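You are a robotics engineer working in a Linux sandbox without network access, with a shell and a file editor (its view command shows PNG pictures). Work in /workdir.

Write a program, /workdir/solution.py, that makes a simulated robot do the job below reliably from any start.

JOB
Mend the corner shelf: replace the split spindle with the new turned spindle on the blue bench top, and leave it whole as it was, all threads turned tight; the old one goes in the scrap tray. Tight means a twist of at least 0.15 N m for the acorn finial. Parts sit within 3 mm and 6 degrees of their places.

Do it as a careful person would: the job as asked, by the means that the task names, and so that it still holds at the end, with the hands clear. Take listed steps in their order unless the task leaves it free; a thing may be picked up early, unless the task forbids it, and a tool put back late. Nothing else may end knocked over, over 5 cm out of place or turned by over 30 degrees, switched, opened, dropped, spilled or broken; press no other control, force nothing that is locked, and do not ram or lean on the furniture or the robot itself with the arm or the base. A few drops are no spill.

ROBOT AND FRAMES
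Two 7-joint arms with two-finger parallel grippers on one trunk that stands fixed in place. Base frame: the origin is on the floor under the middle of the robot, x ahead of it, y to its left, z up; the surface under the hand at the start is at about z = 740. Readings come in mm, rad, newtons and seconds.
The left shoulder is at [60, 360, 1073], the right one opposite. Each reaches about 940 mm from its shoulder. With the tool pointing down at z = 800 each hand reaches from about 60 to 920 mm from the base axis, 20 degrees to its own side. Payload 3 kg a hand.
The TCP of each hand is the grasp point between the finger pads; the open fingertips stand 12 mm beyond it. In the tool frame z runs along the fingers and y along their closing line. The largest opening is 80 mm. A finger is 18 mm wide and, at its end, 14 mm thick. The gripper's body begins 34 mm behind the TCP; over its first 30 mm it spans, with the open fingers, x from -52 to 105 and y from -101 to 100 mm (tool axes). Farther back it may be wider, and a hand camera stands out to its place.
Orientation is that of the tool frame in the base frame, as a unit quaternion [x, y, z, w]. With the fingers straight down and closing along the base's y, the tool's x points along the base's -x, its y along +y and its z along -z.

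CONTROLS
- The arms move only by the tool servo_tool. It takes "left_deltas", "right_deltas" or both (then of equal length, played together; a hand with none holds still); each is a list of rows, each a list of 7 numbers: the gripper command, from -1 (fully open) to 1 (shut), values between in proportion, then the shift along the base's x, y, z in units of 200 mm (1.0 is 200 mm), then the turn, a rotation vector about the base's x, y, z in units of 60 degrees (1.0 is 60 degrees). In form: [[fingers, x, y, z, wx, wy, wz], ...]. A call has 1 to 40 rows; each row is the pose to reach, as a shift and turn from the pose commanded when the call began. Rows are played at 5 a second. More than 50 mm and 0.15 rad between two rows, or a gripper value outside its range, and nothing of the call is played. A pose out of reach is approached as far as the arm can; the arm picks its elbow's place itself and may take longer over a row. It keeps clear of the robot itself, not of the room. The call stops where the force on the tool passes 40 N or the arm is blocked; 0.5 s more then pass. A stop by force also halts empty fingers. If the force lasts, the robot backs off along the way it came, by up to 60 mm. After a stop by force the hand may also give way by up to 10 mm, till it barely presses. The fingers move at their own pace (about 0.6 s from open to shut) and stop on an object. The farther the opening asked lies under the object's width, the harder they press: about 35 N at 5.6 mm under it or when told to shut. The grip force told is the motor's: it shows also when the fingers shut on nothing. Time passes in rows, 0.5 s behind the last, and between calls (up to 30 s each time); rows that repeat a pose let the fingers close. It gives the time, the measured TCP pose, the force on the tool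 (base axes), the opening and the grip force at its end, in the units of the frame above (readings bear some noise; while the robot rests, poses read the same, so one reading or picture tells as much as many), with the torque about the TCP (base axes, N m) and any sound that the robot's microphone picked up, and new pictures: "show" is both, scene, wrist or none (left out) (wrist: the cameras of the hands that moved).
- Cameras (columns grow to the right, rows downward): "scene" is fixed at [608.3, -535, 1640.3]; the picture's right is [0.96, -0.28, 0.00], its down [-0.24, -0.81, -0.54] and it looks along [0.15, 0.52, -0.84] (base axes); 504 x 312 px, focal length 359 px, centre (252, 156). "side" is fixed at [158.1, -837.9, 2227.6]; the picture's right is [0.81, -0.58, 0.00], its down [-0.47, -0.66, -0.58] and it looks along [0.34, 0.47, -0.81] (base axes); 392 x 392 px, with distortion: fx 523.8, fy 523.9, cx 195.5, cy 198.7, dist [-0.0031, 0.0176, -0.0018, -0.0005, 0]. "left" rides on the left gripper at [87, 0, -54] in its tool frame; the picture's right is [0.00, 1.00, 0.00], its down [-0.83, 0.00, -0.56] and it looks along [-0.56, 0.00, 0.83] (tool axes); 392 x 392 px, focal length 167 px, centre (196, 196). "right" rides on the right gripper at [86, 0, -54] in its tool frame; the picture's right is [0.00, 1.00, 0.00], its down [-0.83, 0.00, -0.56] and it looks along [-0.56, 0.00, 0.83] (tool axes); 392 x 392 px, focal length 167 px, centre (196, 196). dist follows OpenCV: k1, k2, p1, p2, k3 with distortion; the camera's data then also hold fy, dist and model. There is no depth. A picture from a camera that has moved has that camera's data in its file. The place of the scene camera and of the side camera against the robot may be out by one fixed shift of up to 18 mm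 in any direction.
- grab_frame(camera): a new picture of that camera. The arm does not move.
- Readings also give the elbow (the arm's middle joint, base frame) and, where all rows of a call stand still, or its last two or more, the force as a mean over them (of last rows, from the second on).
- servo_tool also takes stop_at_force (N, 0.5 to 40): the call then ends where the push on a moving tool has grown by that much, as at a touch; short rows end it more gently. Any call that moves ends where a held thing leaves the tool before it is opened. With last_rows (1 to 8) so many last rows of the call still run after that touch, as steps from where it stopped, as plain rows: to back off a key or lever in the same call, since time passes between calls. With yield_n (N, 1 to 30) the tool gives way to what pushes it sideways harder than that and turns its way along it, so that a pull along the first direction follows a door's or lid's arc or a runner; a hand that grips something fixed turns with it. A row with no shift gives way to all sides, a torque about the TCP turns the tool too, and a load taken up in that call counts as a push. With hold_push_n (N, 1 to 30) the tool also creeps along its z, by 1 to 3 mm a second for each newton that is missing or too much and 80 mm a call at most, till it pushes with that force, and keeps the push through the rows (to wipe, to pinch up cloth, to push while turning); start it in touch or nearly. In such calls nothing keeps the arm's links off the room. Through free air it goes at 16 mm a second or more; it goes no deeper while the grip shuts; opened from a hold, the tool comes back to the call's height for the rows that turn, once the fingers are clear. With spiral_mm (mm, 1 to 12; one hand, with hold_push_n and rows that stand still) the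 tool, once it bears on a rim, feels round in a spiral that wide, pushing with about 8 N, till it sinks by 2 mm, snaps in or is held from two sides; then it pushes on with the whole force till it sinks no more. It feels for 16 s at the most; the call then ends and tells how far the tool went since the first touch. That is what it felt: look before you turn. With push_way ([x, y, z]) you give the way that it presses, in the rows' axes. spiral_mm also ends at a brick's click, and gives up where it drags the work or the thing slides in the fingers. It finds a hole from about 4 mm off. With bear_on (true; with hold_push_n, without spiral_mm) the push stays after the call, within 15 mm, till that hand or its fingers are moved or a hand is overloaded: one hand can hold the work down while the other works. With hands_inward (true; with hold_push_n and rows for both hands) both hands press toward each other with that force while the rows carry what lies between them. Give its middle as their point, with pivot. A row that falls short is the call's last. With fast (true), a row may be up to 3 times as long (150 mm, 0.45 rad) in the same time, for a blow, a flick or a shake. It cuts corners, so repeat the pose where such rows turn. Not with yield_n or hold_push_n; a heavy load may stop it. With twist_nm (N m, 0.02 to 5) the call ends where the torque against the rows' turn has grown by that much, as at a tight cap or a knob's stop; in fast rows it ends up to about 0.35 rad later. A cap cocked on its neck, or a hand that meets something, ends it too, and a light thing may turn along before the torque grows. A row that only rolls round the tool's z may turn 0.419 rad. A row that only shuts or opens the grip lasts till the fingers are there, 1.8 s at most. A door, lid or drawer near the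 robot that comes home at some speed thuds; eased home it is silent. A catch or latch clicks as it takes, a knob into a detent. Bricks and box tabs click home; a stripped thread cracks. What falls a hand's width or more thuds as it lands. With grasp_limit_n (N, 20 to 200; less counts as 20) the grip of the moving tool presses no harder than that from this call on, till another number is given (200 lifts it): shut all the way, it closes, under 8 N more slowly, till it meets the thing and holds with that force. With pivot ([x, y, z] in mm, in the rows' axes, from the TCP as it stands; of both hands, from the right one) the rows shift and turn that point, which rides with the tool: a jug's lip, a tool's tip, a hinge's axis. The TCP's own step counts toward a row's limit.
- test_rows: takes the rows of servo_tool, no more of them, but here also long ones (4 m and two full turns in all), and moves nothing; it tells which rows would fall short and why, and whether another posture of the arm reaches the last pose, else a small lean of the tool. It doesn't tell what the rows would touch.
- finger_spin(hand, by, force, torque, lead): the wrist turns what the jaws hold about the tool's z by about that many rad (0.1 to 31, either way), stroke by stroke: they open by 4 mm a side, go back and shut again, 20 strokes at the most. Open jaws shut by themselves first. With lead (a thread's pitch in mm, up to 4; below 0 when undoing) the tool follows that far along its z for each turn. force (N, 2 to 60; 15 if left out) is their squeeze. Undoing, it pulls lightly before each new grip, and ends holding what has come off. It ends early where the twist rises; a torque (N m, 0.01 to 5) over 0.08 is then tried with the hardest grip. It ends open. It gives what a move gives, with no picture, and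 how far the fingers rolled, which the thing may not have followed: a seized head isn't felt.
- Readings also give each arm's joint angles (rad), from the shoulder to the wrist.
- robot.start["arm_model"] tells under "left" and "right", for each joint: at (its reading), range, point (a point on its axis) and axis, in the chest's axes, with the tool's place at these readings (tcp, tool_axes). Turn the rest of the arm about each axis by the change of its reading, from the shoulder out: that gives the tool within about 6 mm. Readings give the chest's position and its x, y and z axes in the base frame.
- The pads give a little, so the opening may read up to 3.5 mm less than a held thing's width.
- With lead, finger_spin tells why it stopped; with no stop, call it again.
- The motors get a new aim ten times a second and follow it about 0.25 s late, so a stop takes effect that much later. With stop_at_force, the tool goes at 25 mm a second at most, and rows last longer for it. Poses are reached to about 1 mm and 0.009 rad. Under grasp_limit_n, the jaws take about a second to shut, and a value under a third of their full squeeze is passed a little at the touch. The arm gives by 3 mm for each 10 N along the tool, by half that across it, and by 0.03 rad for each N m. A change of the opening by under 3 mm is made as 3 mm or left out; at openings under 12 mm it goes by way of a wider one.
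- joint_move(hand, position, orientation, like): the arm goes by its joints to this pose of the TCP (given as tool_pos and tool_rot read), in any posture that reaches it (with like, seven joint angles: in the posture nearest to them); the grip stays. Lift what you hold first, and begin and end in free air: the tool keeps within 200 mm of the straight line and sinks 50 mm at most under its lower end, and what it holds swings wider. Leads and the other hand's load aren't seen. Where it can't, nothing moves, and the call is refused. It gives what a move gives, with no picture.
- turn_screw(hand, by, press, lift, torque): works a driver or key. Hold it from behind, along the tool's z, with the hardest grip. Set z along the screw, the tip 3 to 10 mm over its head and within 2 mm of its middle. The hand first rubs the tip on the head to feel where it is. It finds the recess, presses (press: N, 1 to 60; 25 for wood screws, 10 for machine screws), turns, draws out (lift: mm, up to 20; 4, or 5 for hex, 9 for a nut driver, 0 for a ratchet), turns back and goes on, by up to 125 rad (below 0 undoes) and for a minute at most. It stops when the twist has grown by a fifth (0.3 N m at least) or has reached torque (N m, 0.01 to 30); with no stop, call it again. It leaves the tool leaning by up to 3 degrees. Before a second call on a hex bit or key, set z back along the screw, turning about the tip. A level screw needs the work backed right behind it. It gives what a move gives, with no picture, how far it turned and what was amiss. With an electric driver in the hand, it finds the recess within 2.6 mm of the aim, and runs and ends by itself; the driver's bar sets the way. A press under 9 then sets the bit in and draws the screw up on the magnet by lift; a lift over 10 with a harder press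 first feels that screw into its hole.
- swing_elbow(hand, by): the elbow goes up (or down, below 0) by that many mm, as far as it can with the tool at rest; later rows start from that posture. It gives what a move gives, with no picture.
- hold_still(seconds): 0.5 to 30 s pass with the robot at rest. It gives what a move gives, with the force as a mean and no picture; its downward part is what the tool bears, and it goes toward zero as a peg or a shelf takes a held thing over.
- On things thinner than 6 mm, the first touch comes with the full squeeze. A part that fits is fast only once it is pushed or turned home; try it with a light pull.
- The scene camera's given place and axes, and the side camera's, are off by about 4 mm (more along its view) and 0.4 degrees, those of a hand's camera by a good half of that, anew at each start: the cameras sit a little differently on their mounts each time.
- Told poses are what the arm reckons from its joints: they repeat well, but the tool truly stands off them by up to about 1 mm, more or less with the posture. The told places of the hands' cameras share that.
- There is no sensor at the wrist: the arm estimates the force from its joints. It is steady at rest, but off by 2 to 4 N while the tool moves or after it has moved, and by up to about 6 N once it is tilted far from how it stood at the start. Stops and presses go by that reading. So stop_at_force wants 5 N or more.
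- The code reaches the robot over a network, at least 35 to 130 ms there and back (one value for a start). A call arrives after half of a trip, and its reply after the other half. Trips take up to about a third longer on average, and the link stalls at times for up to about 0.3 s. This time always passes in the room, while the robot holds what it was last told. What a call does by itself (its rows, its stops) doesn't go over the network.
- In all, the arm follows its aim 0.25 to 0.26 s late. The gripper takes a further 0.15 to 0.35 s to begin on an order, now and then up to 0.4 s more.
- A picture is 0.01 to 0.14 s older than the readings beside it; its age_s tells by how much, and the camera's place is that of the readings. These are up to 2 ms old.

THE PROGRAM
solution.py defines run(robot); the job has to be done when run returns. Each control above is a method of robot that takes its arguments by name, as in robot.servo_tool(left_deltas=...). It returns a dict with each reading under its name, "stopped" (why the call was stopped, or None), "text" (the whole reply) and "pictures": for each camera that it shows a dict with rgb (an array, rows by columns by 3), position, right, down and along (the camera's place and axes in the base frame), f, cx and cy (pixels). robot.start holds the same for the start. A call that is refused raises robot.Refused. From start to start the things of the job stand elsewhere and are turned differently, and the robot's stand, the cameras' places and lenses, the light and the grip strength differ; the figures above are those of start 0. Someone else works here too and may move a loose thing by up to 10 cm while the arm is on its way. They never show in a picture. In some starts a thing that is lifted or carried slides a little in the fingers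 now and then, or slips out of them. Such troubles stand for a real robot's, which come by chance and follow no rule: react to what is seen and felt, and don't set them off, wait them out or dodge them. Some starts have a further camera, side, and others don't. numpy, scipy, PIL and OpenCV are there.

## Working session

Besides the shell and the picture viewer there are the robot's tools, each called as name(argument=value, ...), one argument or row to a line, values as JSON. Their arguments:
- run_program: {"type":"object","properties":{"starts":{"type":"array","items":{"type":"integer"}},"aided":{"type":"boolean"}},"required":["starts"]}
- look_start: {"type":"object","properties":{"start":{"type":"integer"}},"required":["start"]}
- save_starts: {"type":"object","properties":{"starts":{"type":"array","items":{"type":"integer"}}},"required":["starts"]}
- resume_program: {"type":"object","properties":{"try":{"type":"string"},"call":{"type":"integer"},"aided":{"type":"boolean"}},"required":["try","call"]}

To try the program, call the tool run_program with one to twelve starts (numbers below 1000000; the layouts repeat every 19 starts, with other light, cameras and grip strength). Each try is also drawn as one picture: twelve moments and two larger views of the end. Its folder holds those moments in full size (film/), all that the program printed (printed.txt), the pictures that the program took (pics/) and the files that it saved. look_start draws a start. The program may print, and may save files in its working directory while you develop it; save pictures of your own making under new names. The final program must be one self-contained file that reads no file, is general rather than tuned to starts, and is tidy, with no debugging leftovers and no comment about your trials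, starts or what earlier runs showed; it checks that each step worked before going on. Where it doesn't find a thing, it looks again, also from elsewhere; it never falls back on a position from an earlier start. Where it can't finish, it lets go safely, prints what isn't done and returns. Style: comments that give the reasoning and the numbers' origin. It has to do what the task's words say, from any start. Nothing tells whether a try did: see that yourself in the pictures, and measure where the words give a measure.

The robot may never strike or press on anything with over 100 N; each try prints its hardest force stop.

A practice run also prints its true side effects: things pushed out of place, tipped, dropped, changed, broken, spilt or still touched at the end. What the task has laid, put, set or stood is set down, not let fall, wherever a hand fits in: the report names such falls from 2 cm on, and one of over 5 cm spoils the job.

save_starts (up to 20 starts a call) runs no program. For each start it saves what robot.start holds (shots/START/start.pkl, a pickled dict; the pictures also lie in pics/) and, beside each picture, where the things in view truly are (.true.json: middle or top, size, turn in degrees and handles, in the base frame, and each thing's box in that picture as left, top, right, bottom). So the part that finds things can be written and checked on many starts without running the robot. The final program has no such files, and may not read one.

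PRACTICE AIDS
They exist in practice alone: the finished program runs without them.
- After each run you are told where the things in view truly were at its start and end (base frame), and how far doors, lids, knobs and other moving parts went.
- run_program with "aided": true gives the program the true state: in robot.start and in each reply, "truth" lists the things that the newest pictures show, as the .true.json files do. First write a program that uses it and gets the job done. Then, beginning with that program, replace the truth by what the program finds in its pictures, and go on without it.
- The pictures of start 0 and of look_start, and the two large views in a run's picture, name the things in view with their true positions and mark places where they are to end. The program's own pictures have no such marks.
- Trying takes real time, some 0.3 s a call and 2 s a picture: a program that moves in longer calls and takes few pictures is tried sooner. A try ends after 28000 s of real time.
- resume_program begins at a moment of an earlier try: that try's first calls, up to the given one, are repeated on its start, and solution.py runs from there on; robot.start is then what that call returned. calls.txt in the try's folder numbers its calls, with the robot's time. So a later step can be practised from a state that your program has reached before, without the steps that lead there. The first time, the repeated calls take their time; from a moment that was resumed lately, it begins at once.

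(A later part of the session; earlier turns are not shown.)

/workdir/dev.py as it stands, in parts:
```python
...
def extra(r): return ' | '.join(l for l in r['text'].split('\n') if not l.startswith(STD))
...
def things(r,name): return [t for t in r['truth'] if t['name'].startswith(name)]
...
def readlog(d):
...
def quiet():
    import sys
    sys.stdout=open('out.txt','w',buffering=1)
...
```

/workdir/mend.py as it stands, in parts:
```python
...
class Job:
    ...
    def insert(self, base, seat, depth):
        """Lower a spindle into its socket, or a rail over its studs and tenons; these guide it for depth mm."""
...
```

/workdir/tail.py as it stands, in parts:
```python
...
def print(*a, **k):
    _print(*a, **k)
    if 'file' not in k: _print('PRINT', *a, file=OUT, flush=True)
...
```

```bash
cd /workdir; grep -n "PRINT\|STEP" runs/019_start62/out.txt; grep -n -B12 "PRINT Trying to put" runs/019_start62/out.txt | cut -c1-260; grep -n -B16 -A25 "PRINT Trying to screw" runs/019_start62/out.txt | cut -c1-330
```

```text
1:STEP 1 call 0 real 0: find the shelf, the new spindle and the tray
13:STEP 2 call 12 real 13: tell which spindle is split
47:STEP 3 call 35 real 43: take off the first finial
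79:STEP 4 call 63 real 124: take off the corner finial
114:STEP 5 call 94 real 218: take off the third finial
147:STEP 6 call 123 real 334: take off the upper rail
169:STEP 7 call 141 real 360: take off the lower rail
207:STEP 8 call 160 real 387: put the split spindle in the tray
252:PRINT Trying to put the split spindle in the tray: the right hand can't get to [ 545.  174. 1140.]
271:STEP 9 call 199 real 423: fit the new spindle
309:STEP 10 call 221 real 442: fit the lower rail
339:STEP 11 call 247 real 470: fit the upper rail
368:STEP 12 call 272 real 502: screw the first finial tight
404:STEP 13 call 303 real 603: screw the corner finial tight
446:STEP 14 call 338 real 702: screw the third finial tight
489:PRINT Trying to screw the third finial tight: the third finial doesn't get tight
506:STEP 15 call 390 real 859: leave the shelf where it stood
520:STEP 16 call 403 real 875: clear the hand away
523:PRINT The shelf is mended.
240-  fit@180 held spindle 0.8 [-0.44  0.83 55.41] err (array([ 0.47, -0.39, -0.34]), 'tilt', 33.9, 35) 
241-  fit@180 held spindle 0.68 [ 0.27  0.85 53.6 ] err (array([-0.36, -0.26,  1.29]), 'tilt', 34.6, 35) 
242-   .181 406s r 3 [599.8, 234.8, 873.0] q3 0.3 q7 -1.475 F [0.4, -0.9, 1.0] w 13.9 28.6  
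243-  inhand@182 split spindle [-0.3  0.1 16.8] tilt 35
244-  fit@182  tray 0.69 [615.14 232.57 740.   -89.81] err (array([0.14, 2.57, 0.  ]), 'tilt', 0.0, 0) 
245-   .183 407s r 3 [599.6, 234.4, 904.6] q3 0.314 q7 -1.506 F [0.3, -0.7, -0.7] w 13.9 29.4  
246-   .184 409s r 22 [569.6, 201.9, 988.1] q3 0.346 q7 -1.127 F [1.5, 1.3, -0.4] w 13.9 29.3  right hand out of reach, approached as far as the arm can: row 8 (row 8: the arm would meet the other arm; short by 8.0 mm and 0.052 rad)
247-   .185 410s r 15 [569.7, 201.8, 987.8] q3 0.346 q7 -1.127 F [1.3, 1.3, -0.7] w 13.9 29.0  right hand out of reach, approached as far as the arm can: row 1 (row 1: the arm would meet the other arm; short by 13.0 mm and 0.105 rad)
248-   .186 410s r 15 [569.7, 201.9, 987.8] q3 0.346 q7 -1.127 F [1.7, 1.3, -0.6] w 13.9 29.1  right hand out of reach, approached as far as the arm can: row 1 (row 1: the arm would meet the other arm; short by 13.0 mm and 0.105 rad)
249-   .187 411s r 15 [569.7, 201.8, 987.8] q3 0.346 q7 -1.127 F [1.5, 1.5, -0.6] w 13.9 29.0  right hand out of reach, approached as far as the arm can: row 1 (row 1: the arm would meet the other arm; short by 13.0 mm and 0.105 rad)
250-   .188 412s r 15 [569.7, 201.9, 987.8] q3 0.346 q7 -1.127 F [1.4, 1.3, -0.5] w 13.9 29.5  right hand out of reach, approached as far as the arm can: row 1 (row 1: the arm would meet the other arm; short by 13.0 mm and 0.105 rad)
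251-   .189 413s r 15 [569.7, 201.9, 987.8] q3 0.346 q7 -1.127 F [1.7, 1.3, -0.8] w 13.9 28.6  right hand out of reach, approached as far as the arm can: row 1 (row 1: the arm would meet the other arm; short by 13.0 mm and 0.105 rad)
252:PRINT Trying to put the split spindle in the tray: the right hand can't get to [ 545.  174. 1140.]
473-   .360 756s r 2 [525.3, 1.9, 878.9] q3 0.019 q7 -3.461 F [0.8, 0.8, 0.4] w 24.1 29.2  
474-   .361 756s r 2 [525.6, 3.2, 878.8] q3 0.024 q7 -3.47 F [0.4, 0.1, 0.2] w 24.1 29.3  
475-   .362 757s r 1 [525.6, 3.3, 878.5] q3 0.026 q7 -3.477 F [0.3, 0.3, -0.1] w 24.1 29.1  
476-   .363 760s r 9 [525.3, 3.3, 863.5] q3 0.03 q7 -3.473 F [-0.2, -0.4, 4.0] w 24.1 29.2 {'stop_at_force': 6} 
477-   .364 766s r 29 [525.6, 3.4, 861.4] q3 0.038 q7 -3.48 F [-0.2, 0.9, 0.6] w 36.5 0.0 {'grasp_limit_n': 20} 
478-   .365 774s r 29 [525.5, 3.8, 860.7] q3 0.014 q7 -3.494 F [0.0, 0.6, 0.5] w 35.7 0.0 {'grasp_limit_n': 20} 
479-   .366 781s r 29 [525.2, 3.5, 859.5] q3 0.007 q7 -3.491 F [0.4, -1.9, 0.8] w 36.0 0.1 {'grasp_limit_n': 20} 
480-   .367 788s r 29 [525.6, 2.7, 858.5] q3 0.016 q7 -3.491 F [-0.5, 0.1, -0.4] w 36.5 0.0 {'grasp_limit_n': 20} 
481-   .368 796s r 29 [525.4, 3.5, 857.8] q3 0.016 q7 -3.484 F [0.2, 0.4, 0.5] w 35.7 0.1 {'grasp_limit_n': 20} 
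482-   .369 803s r 29 [525.5, 2.9, 856.2] q3 0.021 q7 -3.496 F [0.3, -0.7, -0.2] w 36.0 0.0 {'grasp_limit_n': 20} 
483-   .370 804s r 1 [525.8, 2.6, 856.4] q3 0.021 q7 -3.494 F [0.4, -0.2, 0.2] w 24.4 28.8 {'grasp_limit_n': 200} 
484-   .371 829s r 0 [525.1, 2.8, 855.5] q3 -0.157 q7 -1.009 F [1.1, -1.7, 1.4] w 38.9 0.1 {'by': 12, 'force': 15, 'torque': 0.23800000000000004, 'lead': 1} fingers rolled: 5.48 | strokes: 4 | stopped: the twist at the wrist rose to the torque asked for
485-   .372 850s r 0 [525.8, 5.6, 854.2] q3 -0.286 q7 0.155 F [1.8, 0.5, 0.5] w 0.0 22.6 {'by': 12, 'force': 15, 'torque': 0.23800000000000004, 'lead': 1} fingers rolled: 2.007 | strokes: 2 | stopped: the grip shut on nothing
486-   .373 852s r 0 [525.9, 5.6, 854.2] q3 -0.286 q7 0.155 F [1.7, 0.5, 0.5] w 0.0 22.9 {'by': 12, 'force': 15, 'torque': 0.23800000000000004, 'lead': 1} fingers rolled: 0.0 | strokes: 0 | stopped: the jaws are shut, and hold nothing
487-   .374 854s r 0 [525.9, 5.6, 854.2] q3 -0.286 q7 0.155 F [1.9, 0.6, 0.7] w 0.0 22.3 {'by': 12, 'force': 15, 'torque': 0.23800000000000004, 'lead': 1} fingers rolled: 0.0 | strokes: 0 | stopped: the jaws are shut, and hold nothing
488-   .375 855s r 1 [525.9, 5.6, 854.2] q3 -0.286 q7 0.155 F [1.9, 0.6, 0.7] w 46.7 0.0 {'grasp_limit_n': 200} 
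489:PRINT Trying to screw the third finial tight: the third finial doesn't get tight
490-   .376 856s r 3 [526.1, 5.2, 899.9] q3 -0.309 q7 0.187 F [0.5, 0.8, 0.6] w 46.7 0.1  
491-   .377 861s r 22 [525.8, 4.0, 903.7] q3 0.147 q7 -2.52 F [0.6, -1.2, 0.7] w 46.7 0.2  
492-   .378 864s r 8 [525.4, 2.8, 905.6] q3 0.258 q7 -3.388 F [0.7, -1.4, -0.1] w 46.7 0.0  
493-  fit@379  shelf 0.93 [732.   -73.23 740.   157.43] err [ 0.18 -0.47  0.04] 
494-   .380 865s r 2 [549.3, 1.8, 905.2] q3 0.248 q7 -3.393 F [-0.1, -0.2, -0.1] w 46.7 0.1  
495-  fit@381  shelf 0.97 [731.98 -72.8  740.   157.43] err [ 0.17 -0.05  0.04] 
496-   .382 866s r 1 [549.2, 1.9, 905.4] q3 0.248 q7 -3.391 F [0.1, -0.1, 0.0] w 46.7 0.0 {'grasp_limit_n': 200} 
497-   .383 868s r 10 [550.0, 2.2, 857.4] q3 0.236 q7 -3.367 F [-0.4, -1.7, 2.5] w 46.7 0.0 {'stop_at_force': 6} 
498-   .384 869s r 2 [550.1, 2.3, 857.5] q3 0.23 q7 -3.358 F [-0.3, -1.4, 1.6] w 46.7 0.0  
499-   .385 870s r 2 [550.0, 3.4, 857.8] q3 0.236 q7 -3.365 F [0.0, -1.6, 1.0] w 46.7 0.1  
500-   .386 871s r 2 [550.4, 2.6, 858.0] q3 0.23 q7 -3.358 F [-0.5, -1.3, 0.3] w 46.7 0.0  
501-   .387 873s r 1 [550.3, 2.8, 858.0] q3 0.23 q7 -3.353 F [-0.4, -1.7, 0.5] w 24.6 29.1 {'grasp_limit_n': 200} 
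502-   .388 884s r 0 [550.1, 2.6, 857.9] q3 0.241 q7 -3.325 F [0.3, -1.0, -0.1] w 38.9 0.1 {'by': 12, 'force': 15, 'torque': 0.24100000000000005, 'lead': 1} fingers rolled: 0.017 | strokes: 2 | stopped: the twist at the wrist rose to the torque asked for
503-   .389 885s r 1 [550.1, 2.6, 857.9] q3 0.241 q7 -3.325 F [0.2, -0.4, -0.5] w 47.0 0.0 {'grasp_limit_n': 200} 
504-  fit@390  acorn 0.96 [550.38   2.82 838.1  157.43] err (array([ 0.38, -0.18,  0.1 ]), 'tilt', 0.0, 0) 
505-  fit@390  acorn 0.96 [550.39   2.83 838.12 157.43] err (array([ 0.39, -0.17,  0.12]), 'tilt', 0.0, 0) 
506-STEP 15 call 390 real 859: leave the shelf where it stood
507-   .391 887s r 3 [549.8, 2.4, 900.3] q3 0.267 q7 -3.342 F [0.4, 0.1, -1.3] w 47.0 0.0  
508-   .392 890s r 11 [615.3, -23.9, 899.4] q3 0.014 q7 -2.197 F [-0.8, 0.6, 1.2] w 47.0 0.1  
509-  fit@393  shelf 0.98 [731.99 -71.9  740.   157.76] err [0.28 0.36 0.42] 
510-   .394 891s r 2 [615.2, -24.3, 881.9] q3 0.016 q7 -2.197 F [0.2, 0.4, 1.0] w 47.0 0.0  
511-  fit@395  shelf 0.96 [732.28 -72.36 740.   157.73] err [ 0.55 -0.06  0.39] 
512-   .396 892s r 1 [615.4, -24.3, 882.2] q3 0.016 q7 -2.199 F [0.4, 0.2, 1.4] w 47.0 0.0 {'grasp_limit_n': 200} 
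513-   .397 894s r 10 [615.4, -23.9, 833.9] q3 0.021 q7 -2.192 F [-0.7, 0.0, 2.2] w 47.0 0.1 {'stop_at_force': 6} 
514-   .398 895s r 2 [615.4, -23.9, 833.8] q3 0.021 q7 -2.192 F [-0.6, -0.1, 2.3] w 47.0 0.1  
```

```bash
cd /workdir && grep -n -i "stopped\|force on" runs/019_start41/out.txt | cut -c1-300 | head -30
```

```text
120:   .94 230s r 7 [324.6, -25.3, 760.0] q3 0.271 q7 -1.351 F [0.5, -2.6, 0.5] w 24.2 26.7 {'stop_at_force': 6} stopped in row 7 (right hand): the force on the tool changed by as much as was asked; the commanded pose now lies on the row's line, as far along as t
150:   .120 314s r 7 [399.7, -175.6, 760.0] q3 0.686 q7 -1.789 F [-0.6, -3.1, 1.0] w 24.8 26.7 {'stop_at_force': 6} stopped in row 7 (right hand): the force on the tool changed by as much as was asked; the commanded pose now lies on the row's line, as far along as t
173:   .139 341s r 1 [475.2, -299.7, 752.5] q3 0.272 q7 -0.403 F [1.6, 0.6, 1.7] w 40.5 0.8 {'grasp_limit_n': 200} stopped in row 1 (right hand): the force on the tool passed its limit at 40 N (the readings are from after the stop); the commanded pose is now the me
278:   .203 426s r 8 [497.2, 106.6, 814.4] q3 0.843 q7 -2.485 F [0.0, -3.7, 1.4] w 13.8 27.3 {'stop_at_force': 6} stopped in row 7 (right hand): the force on the tool changed by as much as was asked; the commanded pose now lies on the row's line, as far along as t
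310:   .231 464s r 7 [505.0, 105.2, 850.5] q3 0.744 q7 -1.635 F [-0.5, -0.7, 0.8] w 0.0 20.4 {'stop_at_force': 6} stopped in row 7 (right hand): the force on the tool changed by as much as was asked; the commanded pose now lies on the row's line, as far along as t
339:   .256 497s r 7 [563.4, -22.2, 850.5] q3 0.585 q7 -0.387 F [-1.5, 1.1, -0.1] w 0.0 18.9 {'stop_at_force': 6} stopped in row 7 (right hand): the force on the tool changed by as much as was asked; the commanded pose now lies on the row's line, as far along as t
347:   .263 505s r 10 [377.1, -100.5, 783.5] q3 0.496 q7 -0.216 F [-1.2, -0.9, 0.6] w 46.8 0.1 {'stop_at_force': 6} stopped in row 7 (right hand): the force on the tool changed by as much as was asked; the commanded pose now lies on the row's line, as far along as t
375:   .288 600s r 0 [538.5, -110.8, 857.0] q3 0.215 q7 -0.778 F [2.7, -0.7, 0.3] w 39.5 0.1 {'by': 12, 'force': 15, 'torque': 0.22000000000000003, 'lead': 1} fingers rolled: 5.48 | strokes: 4 | stopped: the twist at the wrist rose to the torque asked for
376:   .289 612s r 0 [538.5, -110.6, 857.1] q3 0.206 q7 -0.719 F [-1.0, -1.7, -1.4] w 38.5 0.2 {'by': 12, 'force': 15, 'torque': 0.22000000000000003, 'lead': 1} fingers rolled: 0.035 | strokes: 2 | stopped: the twist at the wrist rose to the torque asked for
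418:   .324 718s r 0 [592.0, 77.4, 856.1] q3 -0.052 q7 -0.885 F [-1.8, -0.6, 1.4] w 39.5 0.0 {'by': 12, 'force': 15, 'torque': 0.22100000000000003, 'lead': 1} fingers rolled: 5.48 | strokes: 4 | stopped: the twist at the wrist rose to the torque asked for
419:   .325 730s r 0 [591.9, 77.5, 856.1] q3 -0.049 q7 -0.859 F [0.2, -2.2, 0.4] w 38.5 0.0 {'by': 12, 'force': 15, 'torque': 0.22100000000000003, 'lead': 1} fingers rolled: 0.035 | strokes: 2 | stopped: the twist at the wrist rose to the torque asked for
453:   .352 764s r 9 [401.9, 134.0, 863.4] q3 -0.253 q7 -3.508 F [-1.2, -0.9, 2.9] w 24.2 27.2 {'stop_at_force': 6} stopped in row 9 (right hand): the force on the tool changed by as much as was asked; the commanded pose now lies on the row's line, as far along as t
461:   .360 834s r 0 [401.8, 133.7, 857.2] q3 -0.304 q7 -1.016 F [0.9, -1.8, 2.1] w 38.8 0.1 {'by': 12, 'force': 15, 'torque': 0.22300000000000003, 'lead': 1} fingers rolled: 5.48 | strokes: 4 | stopped: the twist at the wrist rose to the torque asked for
462:   .361 848s r 0 [401.5, 133.5, 857.2] q3 -0.36 q7 -0.55 F [-1.0, -0.2, 0.0] w 38.5 0.1 {'by': 12, 'force': 15, 'torque': 0.22300000000000003, 'lead': 1} fingers rolled: 0.489 | strokes: 2 | stopped: the twist at the wrist rose to the torque asked for
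```

```bash
cd /workdir && sed -n 152,180p runs/019_start41/out.txt | cut -c1-250; python - <<'EOF'
from dev import *
L=readlog('runs/019_start41')
print(L[139][2]['text'][:1500])
L=readlog('runs/019_start62')
print(L[372][2]['text'][:1500])
EOF
sed -n 446,473p runs/019_start62/out.txt | cut -c1-200; ls runs/019_start62 runs/019_start62/film
```

```text
STEP 6 call 121 real 323: take off the upper rail
   .122 317s r 6 [399.2, -175.4, 868.9] q3 1.689 q7 -2.25 F [-0.6, -2.6, -0.5] w 46.8 0.0  
   .123 321s r 15 [563.6, -21.5, 882.0] q3 0.635 q7 -0.405 F [-0.5, -2.5, 0.7] w 46.8 0.1  
  fit@124  shelf 0.96 [592.8   78.66 740.   163.58] err [ 0.11 -0.08 -0.16] 
   .125 322s r 1 [563.6, -21.6, 882.1] q3 0.637 q7 -0.407 F [-0.5, -2.4, 0.8] w 46.8 0.0 {'grasp_limit_n': 200} 
   .126 324s r 10 [564.3, -21.4, 833.5] q3 0.569 q7 -0.363 F [0.9, -0.8, 0.6] w 46.8 0.1 {'stop_at_force': 6} 
   .127 325s r 2 [562.9, -21.5, 834.2] q3 0.572 q7 -0.367 F [-0.1, -0.8, 0.2] w 46.8 0.0  
   .128 326s r 2 [563.0, -21.7, 834.5] q3 0.569 q7 -0.356 F [-0.1, -0.9, 0.4] w 46.8 0.1  
   .129 327s r 2 [563.7, -21.6, 833.3] q3 0.569 q7 -0.363 F [-0.4, -2.2, 0.8] w 46.8 0.1  
   .130 329s r 1 [563.8, -22.2, 833.2] q3 0.565 q7 -0.361 F [0.1, -1.6, 0.1] w 24.0 26.8 {'grasp_limit_n': 200} 
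   .131 330s r 4 [563.5, -22.1, 845.8] q3 0.581 q7 -0.372 F [1.9, -2.3, -1.9] w 24.0 26.9  
  inhand@132 upper gallery rail [-4.4 -0.3  3.8] tilt 0
  fit@132  shelf 0.99 [592.84  78.45 739.99 163.74] err [ 0.28 -0.53  0.01] 
  fit@132 held rail 0.86 [-5.45 -0.04 13.58] err (array([-0.5 , -0.85, -0.8 ]), 'tilt', 0.2, 0) 
   .133 332s r 4 [563.4, -21.9, 865.2] q3 0.606 q7 -0.393 F [1.0, -1.8, -1.7] w 24.0 27.2  
   .134 333s r 2 [563.6, -22.0, 871.4] q3 0.613 q7 -0.398 F [0.4, -1.4, -1.3] w 24.0 26.9  
   .135 336s r 10 [474.7, -300.0, 871.0] q3 0.62 q7 -0.883 F [-0.7, -0.7, -2.3] w 24.0 27.1  
  inhand@136 upper gallery rail [-3.8 -0.5  4. ] tilt 0
  fit@136 held rail 1.0 [-5.66 -0.42 13.59] err (array([-0.17, -0.07, -0.61]), 'tilt', 0.3, 0) 
   .137 338s r 7 [474.8, -299.6, 764.9] q3 0.323 q7 -0.438 F [0.7, -1.4, 0.1] w 24.0 26.8  
   .138 340s r 7 [475.2, -299.6, 753.0] q3 0.278 q7 -0.407 F [0.0, -0.9, 0.8] w 24.0 27.0 {'stop_at_force': 6} 
   .139 341s r 1 [475.2, -299.7, 752.5] q3 0.272 q7 -0.403 F [1.6, 0.6, 1.7] w 40.5 0.8 {'grasp_limit_n': 200} stopped in row 1 (right hand): the force on the tool passed its limit at 40 N (the readings are from after the stop); the commanded pose is
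STEP 7 call 139 real 350: take off the lower rail
   .140 342s r 6 [475.0, -299.6, 869.1] q3 0.695 q7 -0.85 F [-1.0, -0.8, 0.1] w 45.5 0.0  
   .141 346s r 15 [503.4, 104.5, 881.9] q3 0.848 q7 -1.635 F [0.8, -2.9, 0.1] w 45.5 0.1  
  fit@142  shelf 0.87 [593.81  77.12 740.   163.58] err [ 1.12 -1.63 -0.15] 
   .143 347s r 1 [503.8, 104.3, 881.9] q3 0.848 q7 -1.635 F [0.8, -2.8, 0.7] w 45.5 0.0 {'grasp_limit_n': 200} 
   .144 349s r 10 [504.5, 104.7, 834.1] q3 0.778 q7 -1.604 F [-1.1, -1.7, 0.4] w 45.5 0.0 {'stop_at_force': 6} 
   .145 350s r 2 [504.3, 103.6, 833.9] q3 0.778 q7 -1.604 F [-0.1, -1.6, -0.2] w 45.5 0.1  
clock: 340.7
left_tool_pos: [400.4, 339.6, 1179.9]
left_tool_rot: [0.0, 1.0, 0.0, 0.001]
left_ft_force: [-0.4, 0.4, 0.8]
left_mean force: [0.15, -0.39, 0.58]
left_wrist_torque: [-0.01, -0.09, 0.16]
left_grip_width: 80.0
left_gripper_force: 0.0
left_joint angles: [0.031, -0.698, 0.021, 2.431, 0.014, 1.405, 0.047]
left_elbow: [-80.0, 363.0, 1368.0]
right_tool_pos: [475.2, -299.7, 752.5]
right_tool_rot: [-0.498, 0.867, -0.001, -0.003]
right_ft_force: [1.6, 0.6, 1.7]
right_mean force: [-0.92, -2.09, 5.62]
right_wrist_torque: [0.04, -0.03, 0.1]
right_grip_width: 40.5
right_gripper_force: 0.8
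right_joint angles: [-0.258, 0.442, 0.272, 2.564, -0.66, 0.197, -0.403]
right_elbow: [264.9, -391.9, 1325.0]
right joints allow a turn about the tool's z of: [3.84, -3.665]
chest position: [-0.0, -0.1, 1073.0]
chest axes: [[1.0, 0.0, 0.0], [0.0, 1.0, 0.0], [0.0, 0.0, 1.0]]
stops so far: 1, the hardest at 40 N
stopped in row 1 (right hand): the force on the tool passed its limit at 40 N (the readings are from after the stop); the commanded pose is now the measured one
clock: 850.0
left_tool_pos: [400.6, 339.8, 1180.0]
left_tool_rot: [0.0, 1.0, 0.0, 0.0]
left_ft_force: [-0.4, -0.1, -1.7]
left_mean force: [-0.38, -0.16, -1.73]
left_wrist_torque: [0.16, -0.01, -0.01]
left_grip_width: 80.0
left_gripper_force: 0.1
left_joint angles: [0.101, -0.696, -0.031, 2.431, -0.021, 1.407, 0.08]
left_elbow: [-78.9, 376.9, 1367.9]
right_tool_pos: [525.8, 5.6, 854.2]
right_tool_rot: [-0.175, 0.985, 0.006, 0.002]
right_ft_force: [1.8, 0.5, 0.5]
right_mean force: [1.74, 0.6, 0.58]
right_wrist_torque: [0.11, 0.25, -0.14]
right_grip_width: 0.0
right_gripper_force: 22.6
right_joint angles: [0.951, 0.464, -0.286, 2.065, 0.229, 0.634, 0.155]
right_elbow: [202.0, -201.1, 1319.9]
chest position: [-0.0, -0.0, 1073.0]
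chest axes: [[1.0, 0.0, 0.0], [0.0, 1.0, 0.0], [0.0, 0.0, 1.0]]
fingers rolled: 2.007
strokes: 2
stopped: the grip shut on nothing
STEP 14 call 338 real 702: screw the third finial tight
   .339 728s r 3 [713.8, -55.8, 900.4] q3 -0.075 q7 -0.813 F [1.0, -0.1, -1.3] w 47.3 0.1  
   .340 730s r 10 [499.4, -275.7, 899.8] q3 -0.175 q7 -0.864 F [0.0, 0.1, 1.8] w 47.3 0.0  
  fit@341  acorn 0.99 [ 500.11 -274.47  740.02   97.28] err (array([0.15, 0.53, 0.02]), 'tilt', 0.1, 0) 
   .342 732s r 5 [500.2, -273.9, 807.2] q3 -0.12 q7 -0.934 F [1.2, -0.1, 1.5] w 47.3 0.0  
  fit@343  acorn 0.97 [ 499.66 -275.24  740.02   94.26] err (array([-0.3 , -0.25,  0.02]), 'tilt', 0.1, 0) 
   .344 733s r 1 [500.1, -273.8, 807.4] q3 -0.12 q7 -0.934 F [1.2, 0.0, 1.5] w 47.3 0.1 {'grasp_limit_n': 200} 
   .345 735s r 10 [500.7, -273.7, 759.2] q3 -0.091 q7 -1.002 F [0.9, 0.6, 2.3] w 47.3 0.1 {'stop_at_force': 6} 
   .346 736s r 2 [499.1, -275.4, 759.3] q3 -0.089 q7 -1.012 F [1.1, 0.6, 2.0] w 47.3 0.1  
   .347 738s r 2 [499.8, -274.7, 760.3] q3 -0.106 q7 -0.991 F [0.4, -0.2, 0.9] w 47.3 0.0  
   .348 738s r 2 [499.9, -274.9, 759.2] q3 -0.106 q7 -0.991 F [0.1, -0.4, 1.6] w 47.3 0.2  
   .349 740s r 1 [499.6, -275.0, 759.3] q3 -0.098 q7 -0.998 F [0.7, -0.5, 1.4] w 24.4 29.2 {'grasp_limit_n': 200} 
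   .350 741s r 4 [499.8, -275.8, 771.2] q3 -0.106 q7 -0.993 F [0.1, 0.8, -0.7] w 24.4 28.7  
  inhand@351 acorn finial [-0.8  0.2  0.2] tilt 0
  fit@351 held acorn 1.0 [ 0.28  0.27 19.2 ] err (array([-0.63, -1.01,  0.  ]), 'tilt', 0.5, 0) 
   .352 743s r 4 [499.7, -275.4, 791.3] q3 -0.138 q7 -0.967 F [-0.1, -0.4, -1.5] w 24.4 29.4  
   .353 745s r 6 [499.8, -276.0, 907.3] q3 -0.195 q7 -0.859 F [-0.4, -0.4, 0.0] w 24.4 29.1  
   .354 749s r 21 [500.4, -274.9, 907.0] q3 -0.183 q7 -3.491 F [1.7, -0.1, -0.6] w 24.4 28.8  
   .355 752s r 9 [525.0, 2.0, 907.0] q3 0.014 q7 -3.466 F [1.6, -2.3, 0.7] w 24.1 28.9  
  inhand@356 acorn finial [-1.4 -0.3  0. ] tilt 1
  fit@356  shelf 0.97 [713.9  -54.75 740.   163.06] err [ 0.04 -0.09  0.19] 
  fit@356 held acorn 0.91 [ 0.12  0.16 18.41] err (array([1.31, 1.19, 0.59]), 'tilt', 0.9, 1) 
   .357 753s r 3 [525.2, 1.9, 878.9] q3 0.024 q7 -3.48 F [-0.2, 0.7, 1.5] w 24.1 28.8  
  inhand@358 acorn finial [-1.4 -0.5  0.9] tilt 0
  fit@358  shelf 0.97 [713.99 -54.82 740.   163.04] err [ 0.11 -0.13  0.17] 
  fit@358 held acorn 0.95 [-0.01  0.12 18.7 ] err (array([1.44, 1.06, 1.2 ]), 'tilt', 0.8, 0) 
   .359 755s r 2 [525.7, 3.3, 878.8] q3 0.024 q7 -3.47 F [0.1, 0.0, 1.0] w 24.1 28.8  
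   .360 756s r 2 [525.3, 1.9, 878.9] q3 0.019 q7 -3.461 F [0.8, 0.8, 0.4] w 24.1 29.2  
runs/019_start62:
calls.txt
film
film.png
fits.pkl
log.pkl
out.txt
pics
printed.txt
solution.py
state1.pkl
state10.pkl
state11.pkl
state12.pkl
state13.pkl
state14.pkl
state15.pkl
state16.pkl
state2.pkl
state3.pkl
state4.pkl
state5.pkl
state6.pkl
state7.pkl
state8.pkl
state9.pkl

runs/019_start62/film:
00_0s.png
01_41s.png
02_65s.png
03_109s.png
04_138s.png
05_209s.png
06_270s.png
07_380s.png
08_476s.png
09_661s.png
10_781s.png
11_908s.png
```

View /workdir/runs/019_start62/film.png

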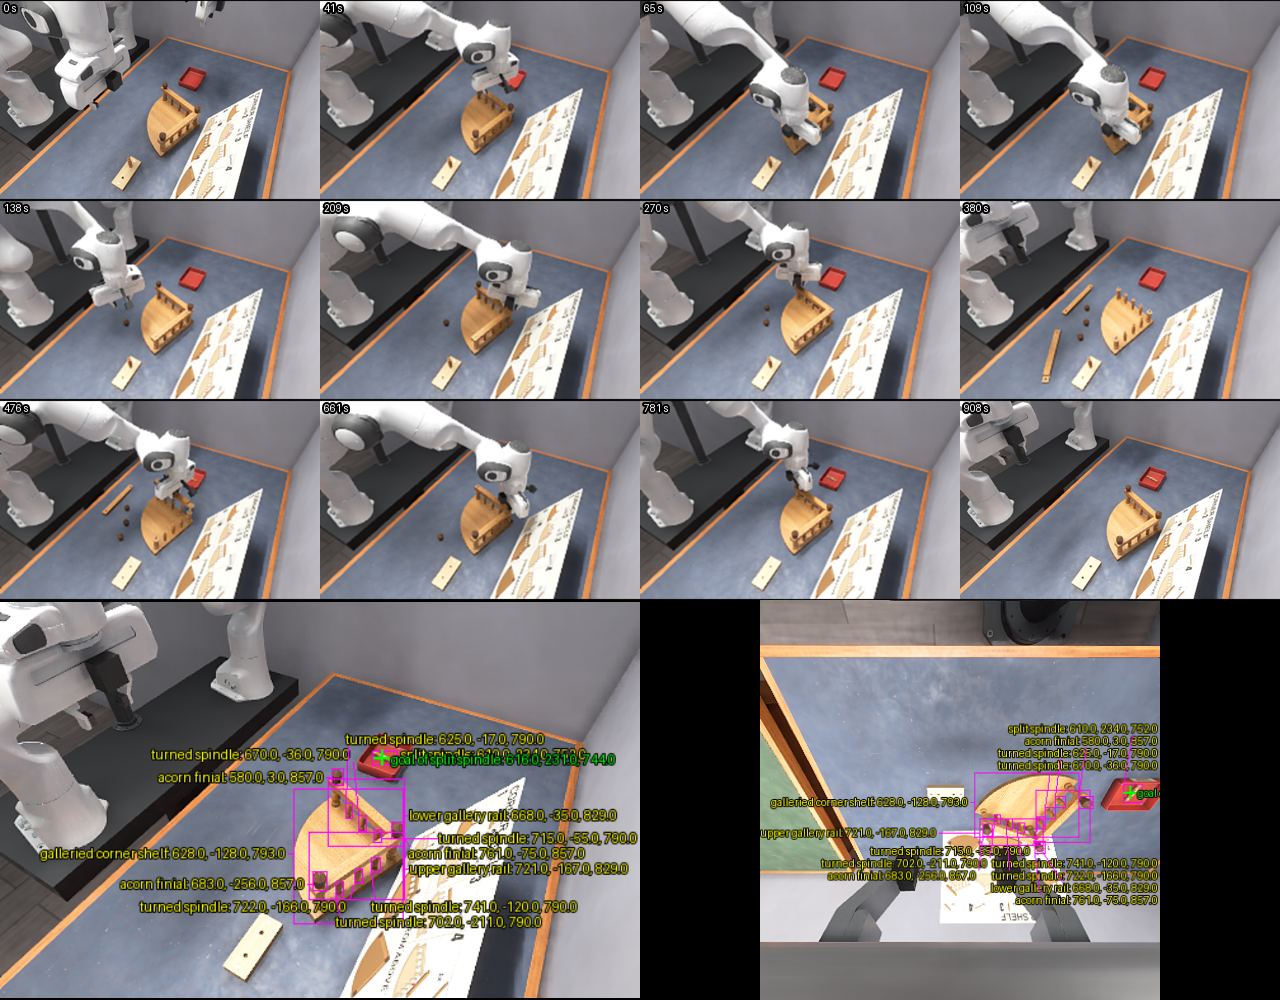

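```bash
cd /workdir && cat > solution.py <<'EOF'
import sys; sys.path.insert(0,'/workdir')
from dev import *
def run(robot):
    def tr():
        r=robot.grab_frame(camera='right'); t=min(things(r,'acorn'),key=lambda t:np.linalg.norm(np.array(t['centre'])-[525,3,857])); g=things(r,'lower')[0]
        return t['centre'],t['yaw'],g['yaw']
    def rep(tag,r): print(tag,r['right_tool_pos'],'q7',r['right_joint angles'][6],'T',r['right_wrist_torque'][2],r['right_grip_width'],r['right_gripper_force'],tr(),extra(r)[-90:])
    def rows(seq,**k): return robot.servo_tool(right_deltas=[[1-w/40,0,0,0,0,0,-a/np.radians(60)] for w,a in seq],**k)
    rep('spin',robot.finger_spin(hand='right',by=12,force=15,lead=1))
    for n in range(2):
        rep('grip',rows([(0,0)],grasp_limit_n=26))
        for k in range(5): rep('  turn',rows([(0,0.04),(0,0.04)],grasp_limit_n=26))
        rep('open',rows([(40,0)]))
    for n in range(2):
        rep('grip',rows([(0,0)],grasp_limit_n=26))
        rep('  turn',rows([(0,0.04),(0,0.08),(0,0.12),(0,0.12)],grasp_limit_n=26))
        rep('open',rows([(40,0)]))
    rep('grip',rows([(0,0)],grasp_limit_n=200))
    for k in range(8): rep('  back',rows([(0,-0.015),(0,-0.015)]))
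EOF
```

```text
(no output)
```

resume_program(
  try="019_start62",
  call=370,
  aided=true,
)

```text
start 62: the program ran to its end; ended at 872 s after 60 calls; force stops 0; side effects: gallery finial2 is still touched; picture: runs/020_start62/film.png
truly, at the start (base frame, mm): galleried corner shelf middle [618.0, -115.0, 793.0], turned 162.0 degrees; turned spindle middle [699.0, -35.0, 790.0], turned 162.0 degrees; turned spindle middle [615.0, -360.0, 789.0], turned -90.0 degrees; turned spindle middle [605.0, -4.0, 790.0], turned 162.0 degrees; turned spindle middle [731.0, -97.0, 790.0], turned 162.0 degrees; turned spindle middle [715.0, -143.0, 790.0], turned 162.0 degrees; turned spindle middle [700.0, -190.0, 790.0], turned 162.0 degrees; lower gallery rail middle [650.0, -19.0, 829.0], turned 162.0 degrees; upper gallery rail middle [715.0, -145.0, 829.0], turned -108.0 degrees; acorn finial middle [746.0, -50.0, 857.0], turned 162.0 degrees; acorn finial middle [558.0, 11.0, 857.0], turned 162.0 degrees; acorn finial middle [685.0, -237.0, 857.0], turned 162.0 degrees; split spindle middle [652.0, -19.0, 790.0], turned 162.0 degrees; scrap tray top [615.0, 230.0, 744.0], turned -90.0 degrees; scrap tray middle [615.0, 230.0, 757.0], turned -90.0 degrees; shelf leaflet middle [888.0, -193.0, 873.0], turned -89.0 degrees
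truly, at the end (base frame, mm): galleried corner shelf middle [584.0, -121.0, 793.0], turned 163.0 degrees; turned spindle middle [663.0, -40.0, 790.0], turned 163.0 degrees; turned spindle middle [616.0, -25.0, 790.0], turned -61.0 degrees; turned spindle middle [569.0, -11.0, 790.0], turned 165.0 degrees; turned spindle middle [696.0, -101.0, 790.0], turned 162.0 degrees; turned spindle middle [681.0, -148.0, 790.0], turned 162.0 degrees; turned spindle middle [667.0, -196.0, 790.0], turned 162.0 degrees; lower gallery rail middle [614.0, -24.0, 829.0], turned 163.0 degrees; upper gallery rail middle [681.0, -150.0, 829.0], turned -107.0 degrees; acorn finial middle [710.0, -54.0, 857.0], turned 175.0 degrees; acorn finial middle [522.0, 3.0, 857.0], turned -163.0 degrees; acorn finial middle [653.0, -243.0, 857.0], turned -170.0 degrees; split spindle middle [610.0, 234.0, 752.0], turned -100.0 degrees; scrap tray top [616.0, 231.0, 744.0], turned -90.0 degrees; scrap tray middle [616.0, 231.0, 757.0], turned -90.0 degrees; shelf leaflet middle [888.0, -193.0, 873.0], turned -89.0 degrees
4.0, 2.0, 857.0], -161.0, 163.0) 
  turn [524.9, 2.2, 856.0] q7 -2.398 T 0.38 24.4 25.4 ([524.0, 2.0, 857.0], -163.0, 163.0) 
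  turn [524.9, 2.3, 856.0] q7 -2.361 T 0.37 24.4 25.1 ([524.0, 2.0, 857.0], -164.0, 163.0) 
  turn [525.0, 2.5, 856.0] q7 -2.327 T 0.38 24.4 25.8 ([524.0, 3.0, 857.0], -166.0, 163.0) 
  turn [525.0, 2.6, 856.0] q7 -2.288 T 0.37 24.4 26.3 ([524.0, 3.0, 857.0], -166.0, 163.0) 
open [525.0, 2.6, 856.0] q7 -2.279 T 0.03 40.3 0.0 ([524.0, 3.0, 857.0], -166.0, 163.0) 
grip [524.9, 2.5, 856.0] q7 -2.281 T 0.02 24.4 24.3 ([524.0, 3.0, 857.0], -166.0, 163.0) 
  turn [525.1, 2.5, 856.0] q7 -2.255 T 0.34 24.6 24.8 ([524.0, 3.0, 857.0], -166.0, 163.0) 
  turn [525.4, 2.4, 856.0] q7 -2.217 T 0.23 24.6 25.5 ([524.0, 3.0, 857.0], -167.0, 163.0) 
  turn [525.3, 2.5, 856.0] q7 -2.18 T 0.43 24.9 25.8 ([524.0, 3.0, 857.0], -167.0, 163.0) 
  turn [525.3, 2.3, 856.0] q7 -2.136 T 0.21 24.9 26.0 ([524.0, 3.0, 857.0], -167.0, 163.0) 
  turn [525.4, 2.0, 856.0] q7 -2.101 T 0.25 24.9 25.7 ([523.0, 3.0, 857.0], -167.0, 163.0) 
open [525.1, 2.3, 856.0] q7 -2.093 T 0.04 40.0 0.1 ([523.0, 3.0, 857.0], -167.0, 163.0) 
grip [525.1, 2.2, 856.0] q7 -2.093 T 0.05 24.9 25.4 ([523.0, 3.0, 857.0], -167.0, 163.0) 
  turn [525.2, 2.5, 856.0] q7 -1.991 T 0.21 24.6 24.2 ([523.0, 3.0, 857.0], -167.0, 163.0) 
open [525.2, 2.5, 856.0] q7 -1.983 T 0.12 39.7 0.1 ([523.0, 3.0, 857.0], -167.0, 163.0) 
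grip [525.1, 2.4, 856.0] q7 -1.983 T 0.22 24.6 24.8 ([523.0, 3.0, 857.0], -167.0, 163.0) 
  turn [525.2, 2.0, 855.9] q7 -1.878 T 0.1 24.4 23.9 ([523.0, 3.0, 857.0], -167.0, 163.0) 
open [524.7, 2.5, 855.9] q7 -1.869 T 0.06 40.3 0.0 ([523.0, 3.0, 857.0], -167.0, 163.0) 
grip [524.8, 2.2, 855.8] q7 -1.869 T 0.04 24.1 28.8 ([523.0, 3.0, 857.0], -167.0, 163.0) 
  back [524.6, 2.0, 855.8] q7 -1.878 T -0.28 24.1 28.7 ([522.0, 3.0, 857.0], -167.0, 163.0) 
  back [524.6, 1.9, 855.8] q7 -1.89 T -0.32 24.1 28.7 ([522.0, 3.0, 857.0], -167.0, 163.0) 
  back [524.7, 2.1, 855.8] q7 -1.902 T -0.29 24.1 29.1 ([522.0, 3.0, 857.0], -166.0, 163.0) 
  back [524.6, 2.1, 855.8] q7 -1.916 T -0.24 24.1 28.7 ([522.0, 3.0, 857.0], -166.0, 163.0) 
  back [524.7, 2.3, 855.8] q7 -1.93 T -0.33 24.4 29.0 ([522.0, 3.0, 857.0], -165.0, 163.0) 
  back [524.5, 2.3, 855.8] q7 -1.944 T -0.3 24.4 29.1 ([522.0, 3.0, 857.0], -164.0, 163.0) 
  back [524.5, 2.4, 855.8] q7 -1.957 T -0.23 24.4 28.6 ([522.0, 3.0, 857.0], -164.0, 163.0) 
  back [524.4, 2.5, 855.8] q7 -1.97 T -0.09 24.4 29.1 ([522.0, 3.0, 857.0], -163.0, 163.0)
```

```bash
cd /workdir && head -5 runs/020_start62/printed.txt; grep -h "fingers rolled" runs/01[5-9]*/out.txt | sed 's/.*torque.: //' | cut -c1-110 | awk '{print substr($1,1,5),$6,$9}' | tr '\n' ';'
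```

```text
spin [524.9, 2.2, 856.0] q7 -2.461 T 0.09 39.1 0.1 ([524.0, 2.0, 857.0], -161.0, 163.0) d: 6.161 | strokes: 5 | stopped: it turns too hard, or the strokes slip, at about 0.42 N m
grip [524.9, 2.2, 856.0] q7 -2.461 T 0.01 24.1 25.6 ([524.0, 2.0, 857.0], -161.0, 163.0) 
  turn [524.8, 2.2, 856.0] q7 -2.433 T 0.32 24.1 25.3 ([524.0, 2.0, 857.0], -161.0, 163.0) 
  turn [524.9, 2.2, 856.0] q7 -2.398 T 0.38 24.4 25.4 ([524.0, 2.0, 857.0], -163.0, 163.0) 
  turn [524.9, 2.3, 856.0] q7 -2.361 T 0.37 24.4 25.1 ([524.0, 2.0, 857.0], -164.0, 163.0) 
0.26, 5.48 4;0.26, 5.48 4;0.26, 5.48 4;0.26, 5.48 4;0.26, 5.48 4;0.26, 9.512 5;0.247 8.622 5;0.251 6.039 4;0.247 5.48 4;0.26, 5.48 4;0.26, 5.48 5;0.26, 5.48 4;0.26, far: hardest;0.26, far: hardest;0.26, far: hardest;0.220 5.48 4;0.220 0.035 2;0.221 5.48 4;0.221 0.035 2;0.223 5.48 4;0.223 0.489 2;0.242 5.48 4;0.241 5.672 4;0.238 5.48 4;0.238 2.007 2;0.238 0.0 0;0.238 0.0 0;0.241 0.017 2;
```

```bash
cd /workdir && cat > solution.py <<'EOF'
import sys; sys.path.insert(0,'/workdir')
from dev import *
def run(robot):
    quiet()
    def tr():
        r=robot.grab_frame(camera='right'); t=min(things(r,'acorn'),key=lambda t:np.linalg.norm(np.array(t['centre'])-[525,3,857])); g=things(r,'lower')[0]
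        return t['centre'],(t['yaw']-g['yaw'])%360
    def rep(tag,r): print(tag,'q7',r['right_joint angles'][6],'T',r['right_wrist_torque'][2],r['right_grip_width'],r['right_gripper_force'],tr(),extra(r)[-90:])
    def rows(seq,**k): return robot.servo_tool(right_deltas=[[1-w/40,0,0,0,0,0,-a/np.radians(60)] for w,a in seq],**k)
    rep('spin',robot.finger_spin(hand='right',by=12,force=15,lead=1,torque=0.2))
    rep('grip',rows([(0,0)],grasp_limit_n=200))
    for k in range(4): rep('  turn',rows([(0,0.03),(0,0.03)]))
    for k in range(8): rep('  back',rows([(0,-0.1),(0,-0.1)]))
    for k in range(22): rep('  turn',rows([(0,0.05),(0,0.05)]))
EOF
```

```text
(no output)
```

resume_program(
  try="019_start62",
  call=370,
  aided=true,
)

```text
start 62: the program ran to its end; ended at 865 s after 72 calls; force stops 0; side effects: gallery finial2 is still touched; picture: runs/021_start62/film.png
truly, at the start (base frame, mm): galleried corner shelf middle [618.0, -115.0, 793.0], turned 162.0 degrees; turned spindle middle [699.0, -35.0, 790.0], turned 162.0 degrees; turned spindle middle [615.0, -360.0, 789.0], turned -90.0 degrees; turned spindle middle [605.0, -4.0, 790.0], turned 162.0 degrees; turned spindle middle [731.0, -97.0, 790.0], turned 162.0 degrees; turned spindle middle [715.0, -143.0, 790.0], turned 162.0 degrees; turned spindle middle [700.0, -190.0, 790.0], turned 162.0 degrees; lower gallery rail middle [650.0, -19.0, 829.0], turned 162.0 degrees; upper gallery rail middle [715.0, -145.0, 829.0], turned -108.0 degrees; acorn finial middle [746.0, -50.0, 857.0], turned 162.0 degrees; acorn finial middle [558.0, 11.0, 857.0], turned 162.0 degrees; acorn finial middle [685.0, -237.0, 857.0], turned 162.0 degrees; split spindle middle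 [652.0, -19.0, 790.0], turned 162.0 degrees; scrap tray top [615.0, 230.0, 744.0], turned -90.0 degrees; scrap tray middle [615.0, 230.0, 757.0], turned -90.0 degrees; shelf leaflet middle [888.0, -193.0, 873.0], turned -89.0 degrees
truly, at the end (base frame, mm): galleried corner shelf middle [585.0, -122.0, 793.0], turned 162.0 degrees; turned spindle middle [666.0, -42.0, 790.0], turned 162.0 degrees; turned spindle middle [619.0, -27.0, 790.0], turned -62.0 degrees; turned spindle middle [572.0, -11.0, 790.0], turned 163.0 degrees; turned spindle middle [697.0, -104.0, 790.0], turned 161.0 degrees; turned spindle middle [681.0, -151.0, 790.0], turned 161.0 degrees; turned spindle middle [666.0, -198.0, 790.0], turned 161.0 degrees; lower gallery rail middle [617.0, -25.0, 829.0], turned 162.0 degrees; upper gallery rail middle [681.0, -153.0, 829.0], turned -108.0 degrees; acorn finial middle [713.0, -58.0, 857.0], turned 173.0 degrees; acorn finial middle [526.0, 4.0, 857.0], turned -171.0 degrees; acorn finial middle [650.0, -245.0, 857.0], turned -172.0 degrees; split spindle middle [610.0, 234.0, 752.0], turned -100.0 degrees; scrap tray top [616.0, 231.0, 744.0], turned -90.0 degrees; scrap tray middle [616.0, 231.0, 757.0], turned -90.0 degrees; shelf leaflet middle [888.0, -193.0, 873.0], turned -89.0 degrees
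```

```bash
cd /workdir && cat runs/021_start62/out.txt
```

```text
spin q7 -1.107 T 0.1 39.4 0.1 ([525.0, 3.0, 857.0], 39.0) s rolled: 5.48 | strokes: 4 | stopped: the twist at the wrist rose to the torque asked for
grip q7 -1.107 T 0.09 24.1 29.3 ([525.0, 3.0, 857.0], 39.0) 
  turn q7 -1.089 T 0.38 24.1 29.0 ([525.0, 3.0, 857.0], 38.0) 
  turn q7 -1.061 T 0.14 24.1 28.9 ([525.0, 3.0, 857.0], 37.0) 
  turn q7 -1.035 T 0.2 24.1 28.8 ([525.0, 3.0, 857.0], 35.0) 
  turn q7 -1.007 T 0.24 24.1 29.6 ([525.0, 3.0, 857.0], 34.0) 
  back q7 -1.082 T -0.25 24.1 29.2 ([524.0, 3.0, 857.0], 37.0) 
  back q7 -1.175 T -0.16 24.1 28.9 ([524.0, 3.0, 857.0], 43.0) 
  back q7 -1.264 T -0.07 24.1 29.1 ([524.0, 3.0, 857.0], 49.0) 
  back q7 -1.354 T -0.1 24.1 28.9 ([524.0, 3.0, 857.0], 54.0) 
  back q7 -1.445 T -0.03 24.1 29.3 ([524.0, 3.0, 857.0], 60.0) 
  back q7 -1.536 T -0.05 24.1 28.6 ([524.0, 3.0, 857.0], 66.0) 
  back q7 -1.628 T 0.0 24.1 29.1 ([524.0, 3.0, 857.0], 72.0) 
  back q7 -1.714 T 0.02 24.1 28.6 ([524.0, 3.0, 857.0], 77.0) 
  turn q7 -1.672 T 0.01 24.1 28.7 ([524.0, 3.0, 857.0], 75.0) 
  turn q7 -1.625 T 0.02 24.1 28.9 ([524.0, 3.0, 857.0], 72.0) 
  turn q7 -1.581 T -0.04 24.1 29.4 ([524.0, 3.0, 857.0], 69.0) 
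  turn q7 -1.532 T -0.09 24.1 29.1 ([524.0, 3.0, 857.0], 66.0) 
  turn q7 -1.492 T 0.05 24.1 28.8 ([524.0, 3.0, 857.0], 64.0) 
  turn q7 -1.457 T 0.04 24.1 29.4 ([524.0, 3.0, 857.0], 61.0) 
  turn q7 -1.414 T 0.11 24.1 29.2 ([524.0, 3.0, 857.0], 58.0) 
  turn q7 -1.367 T 0.17 24.1 29.4 ([524.0, 3.0, 857.0], 55.0) 
  turn q7 -1.323 T 0.13 24.1 28.9 ([524.0, 3.0, 857.0], 53.0) 
  turn q7 -1.276 T 0.11 24.1 28.6 ([524.0, 3.0, 857.0], 50.0) 
  turn q7 -1.225 T 0.14 24.1 29.1 ([525.0, 4.0, 857.0], 47.0) 
  turn q7 -1.183 T 0.06 24.1 29.0 ([525.0, 3.0, 857.0], 44.0) 
  turn q7 -1.138 T 0.39 24.1 29.4 ([525.0, 4.0, 857.0], 41.0) 
  turn q7 -1.091 T 0.24 24.1 29.4 ([525.0, 4.0, 857.0], 39.0) 
  turn q7 -1.049 T 0.4 24.1 28.4 ([525.0, 4.0, 857.0], 36.0) 
  turn q7 -0.998 T 0.18 24.1 29.1 ([525.0, 4.0, 857.0], 35.0) 
  turn q7 -0.953 T 0.18 24.1 29.4 ([525.0, 3.0, 857.0], 33.0) 
  turn q7 -0.908 T 0.28 24.1 29.0 ([525.0, 4.0, 857.0], 30.0) 
  turn q7 -0.866 T 0.32 24.4 29.1 ([525.0, 4.0, 857.0], 29.0) 
  turn q7 -0.817 T 0.46 24.4 29.0 ([525.0, 4.0, 857.0], 28.0) 
  turn q7 -0.77 T 0.5 24.6 28.9 ([526.0, 4.0, 857.0], 27.0) 
  turn q7 -0.721 T 0.33 24.6 29.1 ([526.0, 4.0, 857.0], 27.0) 
```

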